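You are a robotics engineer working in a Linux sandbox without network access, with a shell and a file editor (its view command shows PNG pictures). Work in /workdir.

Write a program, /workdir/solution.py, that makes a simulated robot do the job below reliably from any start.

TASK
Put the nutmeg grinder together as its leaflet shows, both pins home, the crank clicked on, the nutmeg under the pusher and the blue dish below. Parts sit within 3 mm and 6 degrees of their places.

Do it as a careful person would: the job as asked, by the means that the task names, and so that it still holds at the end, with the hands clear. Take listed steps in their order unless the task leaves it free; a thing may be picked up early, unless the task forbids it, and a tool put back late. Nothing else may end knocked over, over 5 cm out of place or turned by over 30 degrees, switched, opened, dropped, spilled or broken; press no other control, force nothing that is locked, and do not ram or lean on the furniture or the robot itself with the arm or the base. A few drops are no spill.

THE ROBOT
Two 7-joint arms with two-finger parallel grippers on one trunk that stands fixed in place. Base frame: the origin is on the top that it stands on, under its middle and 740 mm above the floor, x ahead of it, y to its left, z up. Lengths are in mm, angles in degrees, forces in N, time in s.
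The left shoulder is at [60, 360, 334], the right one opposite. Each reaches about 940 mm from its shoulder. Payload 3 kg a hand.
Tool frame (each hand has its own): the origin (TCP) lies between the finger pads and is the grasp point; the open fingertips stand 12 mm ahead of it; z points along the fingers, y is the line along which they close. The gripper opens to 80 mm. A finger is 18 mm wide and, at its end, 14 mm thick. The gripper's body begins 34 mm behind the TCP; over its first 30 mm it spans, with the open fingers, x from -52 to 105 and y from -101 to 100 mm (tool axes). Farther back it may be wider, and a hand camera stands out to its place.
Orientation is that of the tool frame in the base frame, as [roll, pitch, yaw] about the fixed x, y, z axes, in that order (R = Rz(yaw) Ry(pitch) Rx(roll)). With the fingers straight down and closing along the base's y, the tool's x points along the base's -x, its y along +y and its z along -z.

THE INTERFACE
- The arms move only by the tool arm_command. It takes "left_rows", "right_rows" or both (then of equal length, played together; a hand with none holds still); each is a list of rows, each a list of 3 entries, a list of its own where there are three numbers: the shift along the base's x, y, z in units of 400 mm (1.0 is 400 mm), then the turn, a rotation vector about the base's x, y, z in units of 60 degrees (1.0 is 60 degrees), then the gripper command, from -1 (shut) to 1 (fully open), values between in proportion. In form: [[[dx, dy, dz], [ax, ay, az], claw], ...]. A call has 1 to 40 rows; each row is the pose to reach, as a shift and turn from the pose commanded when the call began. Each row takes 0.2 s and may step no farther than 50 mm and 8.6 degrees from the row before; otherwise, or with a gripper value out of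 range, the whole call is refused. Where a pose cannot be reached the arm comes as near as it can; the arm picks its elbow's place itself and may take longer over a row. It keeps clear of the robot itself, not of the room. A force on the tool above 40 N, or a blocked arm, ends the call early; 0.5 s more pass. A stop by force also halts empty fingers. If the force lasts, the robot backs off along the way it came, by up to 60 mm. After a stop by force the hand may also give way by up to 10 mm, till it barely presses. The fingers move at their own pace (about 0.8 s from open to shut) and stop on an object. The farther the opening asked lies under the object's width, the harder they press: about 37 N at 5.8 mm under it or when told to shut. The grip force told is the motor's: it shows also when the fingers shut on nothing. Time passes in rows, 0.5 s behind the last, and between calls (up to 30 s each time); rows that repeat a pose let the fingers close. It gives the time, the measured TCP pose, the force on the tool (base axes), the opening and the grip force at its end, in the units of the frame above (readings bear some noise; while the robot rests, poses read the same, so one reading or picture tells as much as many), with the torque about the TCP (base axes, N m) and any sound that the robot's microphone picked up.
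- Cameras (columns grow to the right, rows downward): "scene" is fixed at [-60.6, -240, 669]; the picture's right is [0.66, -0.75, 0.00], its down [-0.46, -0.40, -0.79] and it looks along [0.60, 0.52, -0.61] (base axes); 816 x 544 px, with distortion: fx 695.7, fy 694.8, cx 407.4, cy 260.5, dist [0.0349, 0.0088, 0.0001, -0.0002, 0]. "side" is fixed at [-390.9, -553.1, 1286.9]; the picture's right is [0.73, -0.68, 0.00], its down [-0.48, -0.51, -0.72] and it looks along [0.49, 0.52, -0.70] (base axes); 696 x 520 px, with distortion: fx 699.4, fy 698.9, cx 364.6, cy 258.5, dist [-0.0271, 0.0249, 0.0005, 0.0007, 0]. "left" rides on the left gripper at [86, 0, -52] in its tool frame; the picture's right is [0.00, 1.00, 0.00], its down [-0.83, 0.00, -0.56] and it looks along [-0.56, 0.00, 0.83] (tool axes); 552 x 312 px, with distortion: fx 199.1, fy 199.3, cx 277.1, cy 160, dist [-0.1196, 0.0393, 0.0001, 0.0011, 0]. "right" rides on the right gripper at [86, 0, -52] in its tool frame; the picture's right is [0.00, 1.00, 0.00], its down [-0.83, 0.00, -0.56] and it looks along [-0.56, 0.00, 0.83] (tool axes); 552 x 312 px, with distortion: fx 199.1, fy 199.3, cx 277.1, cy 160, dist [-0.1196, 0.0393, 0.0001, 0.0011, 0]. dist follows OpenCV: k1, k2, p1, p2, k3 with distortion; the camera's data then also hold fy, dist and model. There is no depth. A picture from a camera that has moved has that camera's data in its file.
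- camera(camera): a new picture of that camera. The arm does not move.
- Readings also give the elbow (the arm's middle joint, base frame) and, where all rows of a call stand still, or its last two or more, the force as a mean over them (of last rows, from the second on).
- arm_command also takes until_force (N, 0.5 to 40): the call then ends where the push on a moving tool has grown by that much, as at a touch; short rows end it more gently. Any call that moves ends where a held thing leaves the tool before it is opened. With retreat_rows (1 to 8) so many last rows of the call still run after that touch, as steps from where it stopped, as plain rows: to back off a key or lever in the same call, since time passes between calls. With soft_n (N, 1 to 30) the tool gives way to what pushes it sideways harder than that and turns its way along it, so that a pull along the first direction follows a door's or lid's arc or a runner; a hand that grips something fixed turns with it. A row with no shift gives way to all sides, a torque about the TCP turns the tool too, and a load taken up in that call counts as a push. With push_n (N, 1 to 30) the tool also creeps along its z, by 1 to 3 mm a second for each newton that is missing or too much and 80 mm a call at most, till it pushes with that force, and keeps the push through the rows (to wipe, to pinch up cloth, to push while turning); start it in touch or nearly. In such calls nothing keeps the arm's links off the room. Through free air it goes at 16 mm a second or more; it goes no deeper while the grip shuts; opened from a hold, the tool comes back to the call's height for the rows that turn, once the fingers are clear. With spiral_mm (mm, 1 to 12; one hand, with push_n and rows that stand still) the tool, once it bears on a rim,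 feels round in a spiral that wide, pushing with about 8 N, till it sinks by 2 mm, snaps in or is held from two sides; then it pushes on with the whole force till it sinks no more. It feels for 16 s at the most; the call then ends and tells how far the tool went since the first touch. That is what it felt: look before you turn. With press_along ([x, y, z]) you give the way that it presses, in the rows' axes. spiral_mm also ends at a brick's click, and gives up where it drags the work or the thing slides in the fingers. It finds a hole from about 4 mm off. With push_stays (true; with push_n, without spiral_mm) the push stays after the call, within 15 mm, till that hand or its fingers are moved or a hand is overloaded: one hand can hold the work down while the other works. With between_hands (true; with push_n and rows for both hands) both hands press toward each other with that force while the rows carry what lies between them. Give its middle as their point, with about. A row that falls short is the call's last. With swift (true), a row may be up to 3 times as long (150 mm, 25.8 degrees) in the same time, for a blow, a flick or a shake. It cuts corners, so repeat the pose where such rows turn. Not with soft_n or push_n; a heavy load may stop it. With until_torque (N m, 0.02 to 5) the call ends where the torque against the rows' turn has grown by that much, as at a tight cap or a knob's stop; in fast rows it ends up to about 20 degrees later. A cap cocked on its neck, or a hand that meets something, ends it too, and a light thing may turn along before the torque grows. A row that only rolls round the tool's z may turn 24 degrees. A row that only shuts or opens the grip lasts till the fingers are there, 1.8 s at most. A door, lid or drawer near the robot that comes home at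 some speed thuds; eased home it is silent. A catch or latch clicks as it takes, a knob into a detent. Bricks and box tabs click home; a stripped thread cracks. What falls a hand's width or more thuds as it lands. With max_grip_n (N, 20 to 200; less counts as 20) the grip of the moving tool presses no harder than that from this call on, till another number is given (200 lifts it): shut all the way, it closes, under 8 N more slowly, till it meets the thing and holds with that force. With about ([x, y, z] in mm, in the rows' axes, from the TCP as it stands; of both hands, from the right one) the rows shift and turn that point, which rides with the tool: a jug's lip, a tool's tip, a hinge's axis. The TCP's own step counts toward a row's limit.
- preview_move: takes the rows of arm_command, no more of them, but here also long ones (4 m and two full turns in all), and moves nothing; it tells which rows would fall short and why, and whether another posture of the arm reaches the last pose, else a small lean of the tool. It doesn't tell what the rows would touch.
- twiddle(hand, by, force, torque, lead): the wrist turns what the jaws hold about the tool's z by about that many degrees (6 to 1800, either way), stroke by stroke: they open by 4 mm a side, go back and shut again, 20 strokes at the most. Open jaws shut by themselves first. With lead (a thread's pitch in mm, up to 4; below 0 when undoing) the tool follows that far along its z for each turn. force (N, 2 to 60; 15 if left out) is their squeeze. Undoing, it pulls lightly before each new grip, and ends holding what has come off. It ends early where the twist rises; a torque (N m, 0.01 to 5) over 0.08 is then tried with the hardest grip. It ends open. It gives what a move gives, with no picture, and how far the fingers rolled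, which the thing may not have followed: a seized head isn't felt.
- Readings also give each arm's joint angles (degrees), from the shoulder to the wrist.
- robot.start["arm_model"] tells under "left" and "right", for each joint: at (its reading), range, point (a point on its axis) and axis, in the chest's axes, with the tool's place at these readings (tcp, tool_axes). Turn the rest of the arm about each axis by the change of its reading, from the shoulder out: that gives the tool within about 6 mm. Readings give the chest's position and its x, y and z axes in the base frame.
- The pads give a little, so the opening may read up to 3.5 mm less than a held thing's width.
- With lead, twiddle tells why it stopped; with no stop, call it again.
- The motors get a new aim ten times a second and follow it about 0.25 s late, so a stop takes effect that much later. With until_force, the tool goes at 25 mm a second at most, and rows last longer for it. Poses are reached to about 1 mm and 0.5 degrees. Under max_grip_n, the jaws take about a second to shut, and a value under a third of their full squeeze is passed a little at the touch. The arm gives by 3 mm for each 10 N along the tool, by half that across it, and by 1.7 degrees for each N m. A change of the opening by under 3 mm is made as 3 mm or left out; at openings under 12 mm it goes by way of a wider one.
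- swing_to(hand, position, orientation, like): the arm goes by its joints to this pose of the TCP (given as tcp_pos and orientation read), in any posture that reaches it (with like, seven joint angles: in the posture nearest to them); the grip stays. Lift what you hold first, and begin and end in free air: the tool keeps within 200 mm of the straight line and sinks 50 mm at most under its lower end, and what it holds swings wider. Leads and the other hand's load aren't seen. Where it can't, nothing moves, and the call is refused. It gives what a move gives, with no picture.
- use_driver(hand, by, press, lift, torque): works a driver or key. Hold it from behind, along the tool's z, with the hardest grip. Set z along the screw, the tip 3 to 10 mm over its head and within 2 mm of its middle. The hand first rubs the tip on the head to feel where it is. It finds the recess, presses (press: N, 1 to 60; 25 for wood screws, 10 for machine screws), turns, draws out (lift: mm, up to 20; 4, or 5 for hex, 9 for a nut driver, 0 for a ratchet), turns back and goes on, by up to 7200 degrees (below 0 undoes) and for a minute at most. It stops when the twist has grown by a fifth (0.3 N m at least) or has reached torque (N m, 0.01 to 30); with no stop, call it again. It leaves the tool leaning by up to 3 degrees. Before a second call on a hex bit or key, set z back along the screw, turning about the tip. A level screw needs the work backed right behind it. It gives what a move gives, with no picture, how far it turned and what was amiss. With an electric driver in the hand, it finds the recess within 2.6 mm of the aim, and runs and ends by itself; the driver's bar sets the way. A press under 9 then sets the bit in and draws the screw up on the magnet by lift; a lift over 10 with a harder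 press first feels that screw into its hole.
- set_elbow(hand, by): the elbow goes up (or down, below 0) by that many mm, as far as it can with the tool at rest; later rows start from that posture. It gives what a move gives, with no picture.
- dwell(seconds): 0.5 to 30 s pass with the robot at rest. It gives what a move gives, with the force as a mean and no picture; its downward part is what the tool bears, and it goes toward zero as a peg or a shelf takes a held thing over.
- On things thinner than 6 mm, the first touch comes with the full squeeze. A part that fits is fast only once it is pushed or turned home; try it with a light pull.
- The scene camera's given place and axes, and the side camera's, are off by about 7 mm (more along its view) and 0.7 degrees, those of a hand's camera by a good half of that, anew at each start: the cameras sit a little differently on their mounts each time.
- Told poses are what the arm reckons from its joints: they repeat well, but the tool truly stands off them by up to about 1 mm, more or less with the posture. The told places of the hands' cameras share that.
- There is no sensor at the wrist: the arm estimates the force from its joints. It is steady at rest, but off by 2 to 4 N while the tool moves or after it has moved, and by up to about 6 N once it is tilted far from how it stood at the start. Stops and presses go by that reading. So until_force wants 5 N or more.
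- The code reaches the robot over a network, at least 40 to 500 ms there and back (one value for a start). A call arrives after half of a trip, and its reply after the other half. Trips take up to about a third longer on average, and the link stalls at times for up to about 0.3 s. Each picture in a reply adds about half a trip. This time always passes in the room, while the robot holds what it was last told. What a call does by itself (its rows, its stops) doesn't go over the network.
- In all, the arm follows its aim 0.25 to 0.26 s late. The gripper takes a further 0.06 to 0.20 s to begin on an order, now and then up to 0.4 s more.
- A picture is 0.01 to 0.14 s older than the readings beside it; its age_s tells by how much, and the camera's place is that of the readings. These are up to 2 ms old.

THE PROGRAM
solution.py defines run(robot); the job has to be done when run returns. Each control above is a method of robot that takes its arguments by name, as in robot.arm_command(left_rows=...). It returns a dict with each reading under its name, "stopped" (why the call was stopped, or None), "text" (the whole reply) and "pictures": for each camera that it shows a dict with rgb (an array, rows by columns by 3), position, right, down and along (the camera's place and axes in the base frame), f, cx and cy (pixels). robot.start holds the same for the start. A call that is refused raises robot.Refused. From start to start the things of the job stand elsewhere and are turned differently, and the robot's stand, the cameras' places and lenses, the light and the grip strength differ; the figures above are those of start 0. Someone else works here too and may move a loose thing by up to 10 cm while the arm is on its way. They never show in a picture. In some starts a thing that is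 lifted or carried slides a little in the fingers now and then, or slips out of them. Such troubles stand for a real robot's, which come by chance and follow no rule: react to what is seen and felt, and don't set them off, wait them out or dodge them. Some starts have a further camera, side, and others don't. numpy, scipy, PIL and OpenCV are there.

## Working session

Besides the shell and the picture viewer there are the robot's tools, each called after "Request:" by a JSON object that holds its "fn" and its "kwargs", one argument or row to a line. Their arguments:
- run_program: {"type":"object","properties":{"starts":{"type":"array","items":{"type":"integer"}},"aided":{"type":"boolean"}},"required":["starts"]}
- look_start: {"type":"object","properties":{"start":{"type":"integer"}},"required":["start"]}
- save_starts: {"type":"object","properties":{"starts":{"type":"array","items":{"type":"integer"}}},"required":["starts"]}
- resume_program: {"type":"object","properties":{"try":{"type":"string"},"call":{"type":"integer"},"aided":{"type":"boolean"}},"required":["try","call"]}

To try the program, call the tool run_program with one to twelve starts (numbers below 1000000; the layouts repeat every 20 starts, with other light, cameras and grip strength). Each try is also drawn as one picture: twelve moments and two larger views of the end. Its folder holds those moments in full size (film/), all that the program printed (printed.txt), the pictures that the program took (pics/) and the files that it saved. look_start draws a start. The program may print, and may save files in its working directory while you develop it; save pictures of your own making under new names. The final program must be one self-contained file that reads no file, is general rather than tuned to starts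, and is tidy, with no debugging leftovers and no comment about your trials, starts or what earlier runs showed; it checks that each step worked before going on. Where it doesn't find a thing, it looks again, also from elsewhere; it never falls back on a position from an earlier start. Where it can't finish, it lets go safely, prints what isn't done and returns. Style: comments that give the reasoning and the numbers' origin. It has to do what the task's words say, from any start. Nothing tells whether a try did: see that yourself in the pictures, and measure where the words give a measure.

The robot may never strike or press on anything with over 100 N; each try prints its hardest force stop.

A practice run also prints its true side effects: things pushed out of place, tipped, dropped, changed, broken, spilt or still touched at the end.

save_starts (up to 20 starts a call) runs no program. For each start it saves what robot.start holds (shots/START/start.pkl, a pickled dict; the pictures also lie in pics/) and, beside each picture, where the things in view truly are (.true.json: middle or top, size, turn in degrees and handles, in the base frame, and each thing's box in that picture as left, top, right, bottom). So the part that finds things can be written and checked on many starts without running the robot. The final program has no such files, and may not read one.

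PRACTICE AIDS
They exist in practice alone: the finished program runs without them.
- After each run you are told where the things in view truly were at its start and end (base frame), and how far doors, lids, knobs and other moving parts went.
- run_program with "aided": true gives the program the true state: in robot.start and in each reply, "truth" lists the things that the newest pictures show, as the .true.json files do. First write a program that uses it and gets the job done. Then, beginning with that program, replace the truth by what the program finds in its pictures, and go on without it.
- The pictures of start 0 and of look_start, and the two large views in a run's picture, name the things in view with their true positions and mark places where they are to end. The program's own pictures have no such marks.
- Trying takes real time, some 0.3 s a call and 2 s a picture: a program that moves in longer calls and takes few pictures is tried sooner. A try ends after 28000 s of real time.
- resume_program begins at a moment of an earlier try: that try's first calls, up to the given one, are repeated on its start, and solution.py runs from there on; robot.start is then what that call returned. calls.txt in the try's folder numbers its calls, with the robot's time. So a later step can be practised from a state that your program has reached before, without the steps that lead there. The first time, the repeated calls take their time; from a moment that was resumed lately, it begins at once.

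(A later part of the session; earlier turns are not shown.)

```bash
cd /workdir; ls; wc -l src/*.py dev/*.py | tail -60
```

```text
dev
pics
runs
shots
solution.py
src
start0
   202 src/e_vision.py
   191 src/f_find.py
   228 src/g_arm.py
   357 src/h_plan.py
   380 src/i_job.py
    21 dev/aid.py
     7 dev/build.py
  1767 dev/core.py
    32 dev/dbg.py
    55 dev/dimfit.py
    31 dev/e.py
    16 dev/exp1.py
    11 dev/exp2.py
    29 dev/exp3.py
    15 dev/exp4.py
    29 dev/exp5.py
    24 dev/exp6.py
    59 dev/expjob.py
   106 dev/geom.py
    23 dev/lg.py
    39 dev/lib0.py
    15 dev/mkstate.py
    49 dev/models0.py
    15 dev/off.py
     8 dev/plot.py
    12 dev/rect.py
    22 dev/res.py
    12 dev/sheet.py
     9 dev/show.py
    15 dev/show2.py
     7 dev/state.py
    11 dev/sv.py
     7 dev/t1.py
    15 dev/t10.py
    12 dev/t11.py
    25 dev/t12.py
    22 dev/t13.py
    14 dev/t14.py
     7 dev/t15.py
    22 dev/t16.py
    37 dev/t17.py
    10 dev/t18.py
    12 dev/t19.py
     9 dev/t2.py
     8 dev/t20.py
    30 dev/t21.py
    21 dev/t22.py
     3 dev/t23.py
    22 dev/t24.py
     9 dev/t25.py
    11 dev/t3.py
    12 dev/t4.py
    16 dev/t5.py
    22 dev/t6.py
    22 dev/t7.py
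     6 dev/t8.py
    27 dev/t9.py
    38 dev/why.py
    13 dev/zoom.py
  4684 total
```

```bash
cd /workdir; cat src/a_geom.py src/b_parts.py
```

```text
"""Assembles the nutmeg grinder as its leaflet shows."""
from collections import namedtuple
from functools import lru_cache

import cv2
import numpy as np
from numpy.linalg import inv
from scipy.spatial.transform import Rotation

# ---------------------------------------------------------------------------
# Poses: 4x4 matrices, in mm and degrees
# ---------------------------------------------------------------------------


def unit(v):
    v = np.asarray(v, float)
    return v / (np.linalg.norm(v, axis=-1, keepdims=True) + 1e-12)


def pose(p=(0, 0, 0), R=None):
    T = np.eye(4)
    T[:3, 3] = p
    if R is not None:
        T[:3, :3] = R
    return T


def twist(v):
    """The pose of a shift (first three numbers) and a rotation vector (last three)."""
    return pose(v[:3], Rotation.from_rotvec(np.array(v[3:], float), degrees=True).as_matrix())


def untwist(T):
    return np.r_[T[:3, 3], Rotation.from_matrix(T[:3, :3]).as_rotvec(degrees=True)]


def turn(axis, angle):
    """Turns about the x, y or z axis (0, 1, 2); an array of angles gives a stack of poses."""
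    a = np.radians(angle)
    T = np.zeros(np.shape(a) + (4, 4)) + np.eye(4)
    i, j = (axis + 1) % 3, (axis + 2) % 3
    T[..., i, i] = T[..., j, j] = np.cos(a)
    T[..., j, i], T[..., i, j] = np.sin(a), -np.sin(a)
    return T


def RX(a):
    return turn(0, a)


def RY(a):
    return turn(1, a)


def RZ(a):
    return turn(2, a)


def TR(x, y, z):
    return pose((x, y, z))


def apply(T, P):
    return np.asarray(P) @ T[:3, :3].T + T[:3, 3]


def shifted(T, v):
    return pose(v) @ T


def yaw_of(T):
    return np.degrees(np.arctan2(T[1, 0], T[0, 0]))


def wrap(a, period=360):
    return (a + period / 2) % period - period / 2


def gap(A, B):
    """How far apart two poses are, in mm and in degrees."""
    d = untwist(inv(A) @ B)
    return np.linalg.norm(d[:3]), np.linalg.norm(d[3:])


def line(A, B, step=20.0, angle=5.0):
    """Poses on the straight way from A (left out) to B."""
    mm, deg = gap(A, B)
    n = max(1, int(np.ceil(max(mm / step, deg / angle))))
    spin = untwist(inv(A) @ B) * [0, 0, 0, 1, 1, 1]
    return [shifted(A @ twist(spin * k / n), (B[:3, 3] - A[:3, 3]) * k / n) for k in range(1, n + 1)]


EYE4 = np.eye(4)
UP = np.array([0, 0, 1.0])
DOWN = RY(180)      # the tool with its fingers down, closing along y, the camera on the -x side


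# ---------------------------------------------------------------------------
# The parts. Sizes were measured in close-up pictures; they are those of the edges as a camera sees
# them, which bevels draw in by some tenths of a mm.
# ---------------------------------------------------------------------------


class Shape:
    """A thing's surface (what it hides), its edges (what is seen of it) and its bulk (what may be hit)."""

    def __init__(self):
        self.tri = np.zeros((0, 3, 3))
        self.edges = np.zeros((0, 13))      # point, direction, the two faces' normals, whether it is sharp
        self.solids = []                    # pose, half sizes, whether it is round about its z

    def loft(self, rings, T=EYE4):
        """Joins rings of points by faces. The rings run up the outside and down the inside."""
        G = np.array([apply(T, ring) for ring in rings])
        H = np.roll(G, -1, 1)
        N = unit(np.cross(H[1:] - G[:-1], G[1:] - H[:-1]))
        tri = np.concatenate([np.stack([G[:-1], H[:-1], H[1:]], 2), np.stack([G[:-1], H[1:], G[1:]], 2)])
        tri = tri.reshape(-1, 3, 3)
        area = np.linalg.norm(np.cross(tri[:, 1] - tri[:, 0], tri[:, 2] - tri[:, 0]), axis=1)
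        self.tri = np.vstack([self.tri, tri[area > 1e-6]])
        for i in range(len(G) - 1):
            for j in range(G.shape[1]):
                self.edge(G[i, j], G[i + 1, j], N[i, j], N[i, j - 1])
                if i:
                    self.edge(G[i, j], H[i, j], N[i - 1, j], N[i, j])
        return self

    def edge(self, a, b, n1, n2, sharp=False):
        length = np.linalg.norm(b - a)
        if length > 0.3:
            n = max(1, int(round(length / 2.5)))
            points = a + (np.arange(n)[:, None] + 0.5) / n * (b - a)
            rest = np.r_[(b - a) / length, n1, n2, sharp or n1 @ n2 < 0.8]
            self.edges = np.vstack([self.edges, np.c_[points, np.tile(rest, (n, 1))]])

    def turned(self, profile, T=EYE4, sides=32):
        a = np.arange(sides) * 2 * np.pi / sides
        return self.loft([np.c_[r * np.cos(a), r * np.sin(a), z + 0 * a] for r, z in profile], T)

    def square(self, profile, T=EYE4):
        return self.loft([[[r, r, z], [-r, r, z], [-r, -r, z], [r, -r, z]] for r, z in profile], T)

    def block(self, low, high, T=EYE4):
        middle, half = (np.array(high) + low) / 2, (np.array(high) - low) / 2
        return self.square([(0, -1), (1, -1), (1, 1), (0, 1)], T @ pose(middle, np.diag(half)))

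    def plate(self, x, y, z, corner):
        a = np.radians(np.arange(24) % 6 * 18 + np.arange(24) // 6 * 90)
        mid = np.radians(45 + np.arange(24) // 6 * 90)
        rim = np.c_[np.sign(np.cos(mid)) * (x - corner) + corner * np.cos(a),
                    np.sign(np.sin(mid)) * (y - corner) + corner * np.sin(a)]
        return self.loft([np.c_[rim * k, h + 0 * a] for k, h in ((0, 0), (1, 0), (1, z), (0, z))])

    def ball(self, r, T):
        return self.turned([(r * np.sin(a), -r * np.cos(a)) for a in np.linspace(0, np.pi, 11)], T, 20)

    def hole(self, r, T):
        """The rim of a hole in a flat face."""
        sides = max(12, int(r * 2.4))
        a = np.arange(sides + 1) * 2 * np.pi / sides
        P = apply(T, np.c_[np.cos(a), np.sin(a), 0 * a] * r / np.cos(np.pi / sides))
        for i in range(sides):
            self.edge(P[i], P[i + 1], T[:3, 2], T[:3, 2], True)
        return self

    def cross_holes(self, x, half, z):
        return self.hole(3.35, TR(x, half, z) @ RX(-90)).hole(3.35, TR(x, -half, z) @ RX(90))

    def bulk(self, half, T, is_round=False):
        self.solids.append((T, np.array(half, float), is_round))
        return self


SOCKET_X, RECESS_X = -34.0, 32.0        # along the base, from its middle
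AXLE_Z = 52.8                           # the drum's axis over the housing's foot


def make_shapes():
    """Standing parts have their origin under their middle; pin, drum and crank have their axis along z."""
    s = {name: Shape() for name in ("base", "column", "housing", "pin", "drum", "crank", "chute", "nutmeg",
                                    "pusher", "dish", "rest", "leaflet")}
    (s["base"].plate(74.8, 51.7, 15.4, 10)
     .square([(21.85, 14), (21.85, 38.4), (15.6, 38.4), (15.6, 14)], TR(SOCKET_X, 0, 0))
     .cross_holes(SOCKET_X, 21.85, 28.8).hole(23.6, TR(RECESS_X, 0, 15.5))
     .bulk((75, 52, 8), TR(0, 0, 8)).bulk((22, 22, 12), TR(SOCKET_X, 0, 27)))
    (s["column"].square([(0, 0), (13.7, 0), (14.9, 1.3), (14.9, 78.5), (13.7, 79.8), (0, 79.8)])
     .cross_holes(0, 14.9, 13).cross_holes(0, 14.9, 67).bulk((15, 15, 40), TR(0, 0, 40)))
    axle = TR(0, 0, AXLE_Z) @ RY(90)
    (s["housing"].square([(0, 0), (21.9, 0), (21.9, 26), (0, 26)]).cross_holes(0, 21.9, 10.5)
     .square([(22.6, 68), (22.6, 92.4), (18.6, 92.4), (18.6, 81), (0, 81)])
     .turned([(0, -28.8), (28.1, -28.8), (28.1, 24.8), (23.5, 24.8), (23.5, -25), (0, -25)], axle, 48)
     .hole(8.2, axle @ TR(0, 0, -28.8) @ RY(180))
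     .bulk((22.6, 22.6, 46.5), TR(0, 0, 46.5)).bulk((28.2, 28.2, 27), axle @ TR(0, 0, -2), True))
    # The pin's origin lies in its head's inner face.
    (s["pin"].square([(0, -22), (7.4, -22), (9, -20.4), (9, -1.6), (7.4, 0), (0, 0)])
     .turned([(3, 0), (3, 45.5), (1.3, 49), (0, 49)], sides=16)
     .bulk((9, 9, 11), TR(0, 0, -11)).bulk((3, 3, 24.5), TR(0, 0, 24.5), True))
    # The drum's origin lies in its rim's outer face.
    (s["drum"].turned([(0, 60), (20.1, 60), (20.1, 0), (25.25, 0), (25.25, 5.7), (22.7, 5.7), (22.7, 64.4),
                       (0, 64.4)], sides=48).turned([(7.5, 64.4), (7.5, 86.2), (6.2, 87.7), (0, 87.7)], sides=20)
     .bulk((25.4, 25.4, 3), TR(0, 0, 3), True).bulk((23, 23, 32.5), TR(0, 0, 32.5), True)
     .bulk((7.5, 7.5, 12), TR(0, 0, 76), True))
    # The crank's origin lies in its hub's closed end; its arm runs along x.
    (s["crank"].turned([(0, 0), (14, 0), (14, 22), (8.1, 22), (8.1, 5), (0, 5)])
     .block((10, -7.6, 0), (62.8, 7.6, 4.6)).ball(13.8, TR(55.5, 0, -14))
     .bulk((14, 14, 11), TR(0, 0, 11), True).bulk((27, 8, 2.5), TR(36, 0, 2.5))
     .bulk((14, 14, 13), TR(56, 0, -13), True))
    (s["chute"].square([(14.5, 0), (17.9, 0), (17.9, 41.3), (14.5, 41.3), (14.5, 0)])
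     .bulk((18, 18, 21), TR(0, 0, 21)))
    s["nutmeg"].ball(10.9, TR(0, 0, 11)).bulk((11, 11, 11), TR(0, 0, 11), True)
    (s["pusher"].square([(0, 0), (13.75, 0), (13.75, 36.3), (0, 36.3)])
     .turned([(7.7, 36), (7.7, 41), (11.45, 44.2), (11.45, 55.7), (7, 59.9), (0, 59.9)], sides=24)
     .bulk((14, 14, 19), TR(0, 0, 19)).bulk((12, 12, 12), TR(0, 0, 48), True))
    (s["dish"].turned([(0, 0), (20.7, 0), (28.1, 23.4), (26.1, 23.4), (18.7, 2), (0, 2)], sides=48)
     .bulk((28, 28, 12), TR(0, 0, 12), True))
    # The rest is a board with a hole to hang it by, two forks for the pins and two rails for the drum.
    (s["rest"].plate(124.8, 54.8, 9.6, 10).hole(6, TR(-100, 28, 9.7)).bulk((125, 55, 5), TR(0, 0, 5))
     .bulk((35, 6, 10.5), TR(-40, 5, 10.5)).bulk((25, 18, 10.5), TR(68, 0, 10.5)))
    # The leaflet's origin lies under the middle of its foot edge. It leans back by 30 degrees, and the wall
    # stands behind its prop.
    (s["leaflet"].block((-210, 0, 0), (210, 2, 300), TR(0, 0, 5) @ RX(-30))
     .bulk((212, 60, 158), RX(-30) @ TR(0, 57, 153)).bulk((900, 100, 900), TR(0, 295, 0)))
    s["pin1"] = s["pin2"] = s["pin"]
    return s


SHAPES = make_shapes()


def finger_shape(width):
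    """What the fingers may hide in their hand's picture, in the tool frame, drawn a little too large."""
    shape = Shape()
    for side in (1, -1):
        shape.loft([[[x, side * (width / 2 + y), z] for x, y in ((h, b), (-h, b), (-h, a), (h, a))][::side]
                    for h, a, b, z in ((0, 12, 12, -45), (14, 1, 30, -45), (11.5, -1, 17, -10), (11, -1, 15, 14),
                                       (0, 7, 7, 14))])
    return shape
```

```bash
cd /workdir; cat src/c_kin.py src/d_space.py
```

```text
# ---------------------------------------------------------------------------
# Arm kinematics
# ---------------------------------------------------------------------------

# Link lengths as robot.start["arm_model"] gives them: shoulder to elbow, the elbow's offset, elbow to
# wrist, the wrist's offset, and from there to the TCP.
UPPER, CRANKED, FORE, WRIST, TOOL = 316.0, 82.5, 384.0, 88.0, 207.0
JOINT_ROOM = 2.0        # degrees that every planned pose keeps from the joints' ends
LINK_A, LINK_B = np.hypot(UPPER, CRANKED), np.hypot(FORE, CRANKED)


class Chain:
    """One arm's joints. Poses are planned with joint 3 at zero, which is the posture with the elbow on top."""

    def __init__(self, start, hand):
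        model = start["arm_model"][hand]
        self.shoulder = np.array(start["chest position"]) + model["point"][0]
        self.limits = np.array(model["range"], float)
        # The two arms are mirror images: their rolling joints count the opposite way.
        self.sign = float(np.sign(model["axis"][0][2]))

    def frames(self, q):
        """Frames of elbow, wrist (before and after its bend) and tool for a stack of joint readings."""
        q = np.asarray(q, float)
        s = self.sign
        elbow = (pose(self.shoulder) @ RZ(s * q[..., 0]) @ RY(q[..., 1]) @ RZ(s * q[..., 2])
                 @ TR(CRANKED, 0, UPPER))
        fore = elbow @ RY(q[..., 3]) @ TR(-CRANKED, 0, FORE) @ RZ(s * q[..., 4])
        wrist = fore @ RY(q[..., 5])
        tool = wrist @ TR(-WRIST, 0, TOOL) @ RZ(s * q[..., 6])
        return elbow, fore, wrist, tool

    def solve(self, T, swivel=False):
        """Joint readings for a stack of tool poses, and the degrees left to the nearest joint's end.

        Joint 7 is swept: each value fixes the wrist point, and so the forearm. Where the wrist's
        bending axis stands square to that forearm, the chain closes."""
        T = np.asarray(T, float).reshape(-1, 4, 4)
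        sweep = np.linspace(*self.limits[6], 42)
        miss = self._close(T[:, None], sweep[None])[1]
        i, j = np.nonzero(miss[:, :-1] * miss[:, 1:] <= 0)
        q7 = sweep[j] + (sweep[1] - sweep[0]) * miss[i, j] / (miss[i, j] - miss[i, j + 1] + 1e-12)
        q = self._close(T[i], q7)[0]
        # With the forearm rolled over and the wrist bent backward, the arm would not get there by itself.
        room = np.nan_to_num(np.minimum.reduce([self.room(q), 125 - np.abs(q[:, 4]), q[:, 5] - 5]), nan=-99.0)
        rank = np.minimum(room, 0) * 100 - np.abs(q[:, 4])
        best, left = np.zeros((len(T), 7)), np.full(len(T), -99.0)
        order = np.argsort(np.nan_to_num(rank, nan=-1e9))
        best[i[order]], left[i[order]] = q[order], room[order]
        # Close to its own foot the elbow can't fold enough. Swivelled toward the other arm, it need not.
        k = np.nonzero(swivel & (left < 2 * JOINT_ROOM) & (left > -30) & (best[:, 3] > 150))[0]
        if len(k):
            turns = np.arange(-120, 121, 3)
            q = self._swivelled(T[k, None], best[k, 6:] + turns)
            room = np.nan_to_num(np.minimum.reduce([self.room(q), 125 - np.abs(q[..., 4]), q[..., 5] - 5]), nan=-99.0)
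            aside = (self.frames(q)[0] - self.frames(best[k, None])[0])[..., 1, 3] * np.sign(self.shoulder[1])
            good = (room > 3 * JOINT_ROOM) & (aside < 0)
            i = np.nonzero(good.any(1))[0]
            j = np.where(good, np.abs(turns), 999).argmin(1)[i]
            best[k[i]], left[k[i]] = q[i, j], room[i, j]
        return best, left

    def room(self, q):
        room = np.minimum(q - self.limits[:, 0], self.limits[:, 1] - q)
        # The elbow is straight at 27 degrees (its two offsets), which ends the reach before its limit does.
        return np.minimum(room.min(-1), q[..., 3] - 35)

    def _wrist(self, T, q7):
        """The wrist's axes, and its point as seen from the shoulder."""
        a = np.radians(self.sign * q7)[..., None]
        z = T[..., :3, 2] + 0 * a
        x = T[..., :3, 0] * np.cos(a) - T[..., :3, 1] * np.sin(a)
        y = T[..., :3, 1] * np.cos(a) + T[..., :3, 0] * np.sin(a)
        return x, y, z, T[..., :3, 3] - TOOL * z + WRIST * x - self.shoulder

    def _close(self, T, q7):
        x, y, z, w = self._wrist(T, q7)
        d = np.linalg.norm(w, axis=-1)
        with np.errstate(invalid="ignore"):
            lift = np.arccos((d * d + LINK_A ** 2 - LINK_B ** 2) / (2 * d * LINK_A))
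            bend = np.arccos((d * d - LINK_A ** 2 - LINK_B ** 2) / (2 * LINK_A * LINK_B))
        q1 = np.arctan2(w[..., 1], w[..., 0])
        q2 = np.arccos(w[..., 2] / d) - lift - np.arctan2(CRANKED, UPPER)
        q4 = bend + np.arctan2(CRANKED, UPPER) + np.arctan2(CRANKED, FORE)
        fore = np.stack([np.sin(q2 + q4) * np.cos(q1), np.sin(q2 + q4) * np.sin(q1), np.cos(q2 + q4)], -1)
        side = np.stack([-np.sin(q1), np.cos(q1), 0 * q1], -1)
        q5 = np.arctan2((np.cross(side, y) * fore).sum(-1), (side * y).sum(-1))
        q6 = np.arctan2((np.cross(fore, z) * y).sum(-1), (fore * z).sum(-1))
        s = self.sign
        q = np.degrees(np.stack([s * q1, q2, 0 * q1, q4, s * q5, q6, 0 * q1], -1))
        q[..., 6] = q7
        return q, (fore * y).sum(-1)

    def _swivelled(self, T, q7):
        """Joint readings with joint 3 free. The wrist's distance from the shoulder fixes the elbow's bend, and
        the forearm stands square to the wrist's bending axis."""
        def dot(u, v):
            return (u * v).sum(-1, keepdims=True)

        x, y, z, w = self._wrist(T, q7)
        with np.errstate(invalid="ignore"):
            q4 = (np.arccos((dot(w, w) - LINK_A ** 2 - LINK_B ** 2) / (2 * LINK_A * LINK_B))
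                  + np.arctan2(CRANKED, UPPER) + np.arctan2(CRANKED, FORE))
            across = CRANKED * np.cos(q4) - UPPER * np.sin(q4) - CRANKED     # w in the forearm's frame
            along = CRANKED * np.sin(q4) + UPPER * np.cos(q4) + FORE
            q6 = np.arccos(along / np.hypot(dot(w, x), dot(w, z))) - np.arctan2(dot(w, x), dot(w, z))
        fore_z = z * np.cos(q6) - x * np.sin(q6)
        fore_x = (w - along * fore_z) / across
        fore_y = np.cross(fore_z, fore_x)
        q5 = np.arctan2(dot(np.cross(fore_y, y), fore_z), dot(fore_y, y))
        upper = fore_z * np.cos(q4) - fore_x * np.sin(q4)
        # The upper arm may count as leaning forward or back; the way with less roll in joint 3 is taken.
        forward = np.where(dot(np.cross(UP, upper), fore_y) < 0, -1, 1)
        side = unit(np.cross(UP, upper)) * forward
        q1, q2 = np.arctan2(-side[..., :1], side[..., 1:2]), forward * np.arccos(np.clip(upper[..., 2:], -1, 1))
        q3 = np.arctan2(dot(np.cross(side, fore_y), upper), dot(side, fore_y))
        s = self.sign
        return np.concatenate([np.degrees(np.concatenate([s * q1, q2, s * q3, q4, s * q5, q6], -1)), q7[..., None]], -1)


# ---------------------------------------------------------------------------
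# Clearance: the moving arm is a set of balls, what it may hit a set of blocks and cylinders
# ---------------------------------------------------------------------------


def skin(low, high, step, margin):
    """Balls of radius `margin` all over a block's surface."""
    axes = [np.linspace(a, b, int(np.ceil(abs(b - a) / step)) + 1) for a, b in zip(low, high)]
    P = np.stack(np.meshgrid(*axes), -1).reshape(-1, 3)
    P = P[(np.isclose(P, low) | np.isclose(P, high)).any(1)]
    return np.c_[P, np.full(len(P), margin)]


def rod(a, b, radius, n):
    return np.c_[np.linspace(a, b, n), np.full(n, radius)]


def placed(T, balls):
    """Balls as they lie at each pose of a stack."""
    out = np.empty(T.shape[:-2] + balls.T.shape, np.float32)
    out[..., :3, :], out[..., 3, :] = T[..., :3, :3] @ balls.T[:3] + T[..., :3, 3:], balls.T[3]
    return np.swapaxes(out, -1, -2)


# The gripper's body narrows toward the fingers; the camera stands out on its +x side and a plug on its
# -x side. Each keeps 4 mm of air.
HAND = np.vstack([skin((-22, -101, -60), (22, 101, -34), 13, 4), rod((0, -78, -78), (0, 78, -78), 37, 9),
                  skin((-52, -16, -100), (-30, 16, -44), 14, 4),
                  skin((64, -21, -72), (105, 21, -34), 14, 4), rod((30, 0, -95), (70, 0, -65), 16, 4),
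                  rod((0, 0, -120), (0, 0, -150), 52, 2), rod((30, 30, -135), (-30, 30, -135), 50, 3),
                  rod((30, -30, -135), (-30, -30, -135), 50, 3)])
WRIST_LINK = np.vstack([rod((-WRIST, 0, 50), (-WRIST, 0, -35), 58, 3), rod((-WRIST, 0, 0), (0, 0, 0), 62, 3)])
FOREARM = np.vstack([rod((0, 0, -270), (0, 0, 0), 68, 6), rod((0, -65, -90), (0, -65, 0), 55, 3),
                     rod((0, 65, -90), (0, 65, 0), 55, 3)])
ELBOW = np.vstack([rod((0, -50, 0), (0, 50, 0), 72, 3), rod((-CRANKED, 0, -150), (-CRANKED, 0, -60), 70, 2)])
SHOULDER = np.vstack([rod((0, -55, 0), (0, 55, 0), 68, 3), rod((0, 0, 60), (0, 0, 110), 68, 2)])


@lru_cache(maxsize=200)
def finger_balls(width):
    """Fingers are 18 mm wide and 14 mm thick at the tip, and thicker toward the body."""
    half = np.vstack([skin((-9, width / 2, -8), (9, width / 2 + 14, 12), 7, 1),
                      skin((-10, width / 2 + 4, -34), (10, width / 2 + 24, -18), 10, 1.5)])
    return np.vstack([half, half * [1, -1, 1, 1]])


def load_balls(name, T):
    """A carried part, T being its pose in the tool frame."""
    return np.vstack([placed(T @ S, skin(-half, half, 14, 1)) for S, half, _ in SHAPES[name].solids])


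def solids_of(places, but=()):
    return [(T @ S, half, is_round) for name, T in places.items() if name not in but
            for S, half, is_round in SHAPES[name].solids]


def distance(balls, solids, far=40.0, table=True):
    """The least distance (`far` at most) from each set of balls in a stack to the solids and the table."""
    balls = np.ascontiguousarray(np.swapaxes(balls, 1, 2))
    P, radius = balls[:, :3], balls[:, 3:]
    low, high = (P - radius).min(2), (P + radius).max(2)
    least = np.minimum(low[:, 2], far) if table else np.full(len(balls), float(far))
    if solids:
        T, half = (np.array([solid[k] for solid in solids], np.float32) for k in (0, 1))
        extent = (np.abs(T[:, :3, :3]) @ half[..., None])[..., 0] + far
        near = ((low[:, None] < T[:, :3, 3] + extent) & (high[:, None] > T[:, :3, 3] - extent)).all(2)
        for k in np.nonzero(near.any(0))[0]:
            i = near[:, k]
            x, y, z = np.abs(T[k, :3, :3].T @ (P[i] - T[k, :3, 3:])).swapaxes(0, 1)
            if solids[k][2]:
                x, y = np.sqrt(x * x + y * y), 0 * y
            x, y, z = x - half[k, 0], y - half[k, 1], z - half[k, 2]
            inside = np.minimum(np.maximum(np.maximum(x, y), z), 0)
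            outside = np.sqrt(np.maximum(x, 0) ** 2 + np.maximum(y, 0) ** 2 + np.maximum(z, 0) ** 2)
            least[i] = np.minimum(least[i], (outside + inside - radius[i, 0]).min(1))
    return least.astype(float)
```

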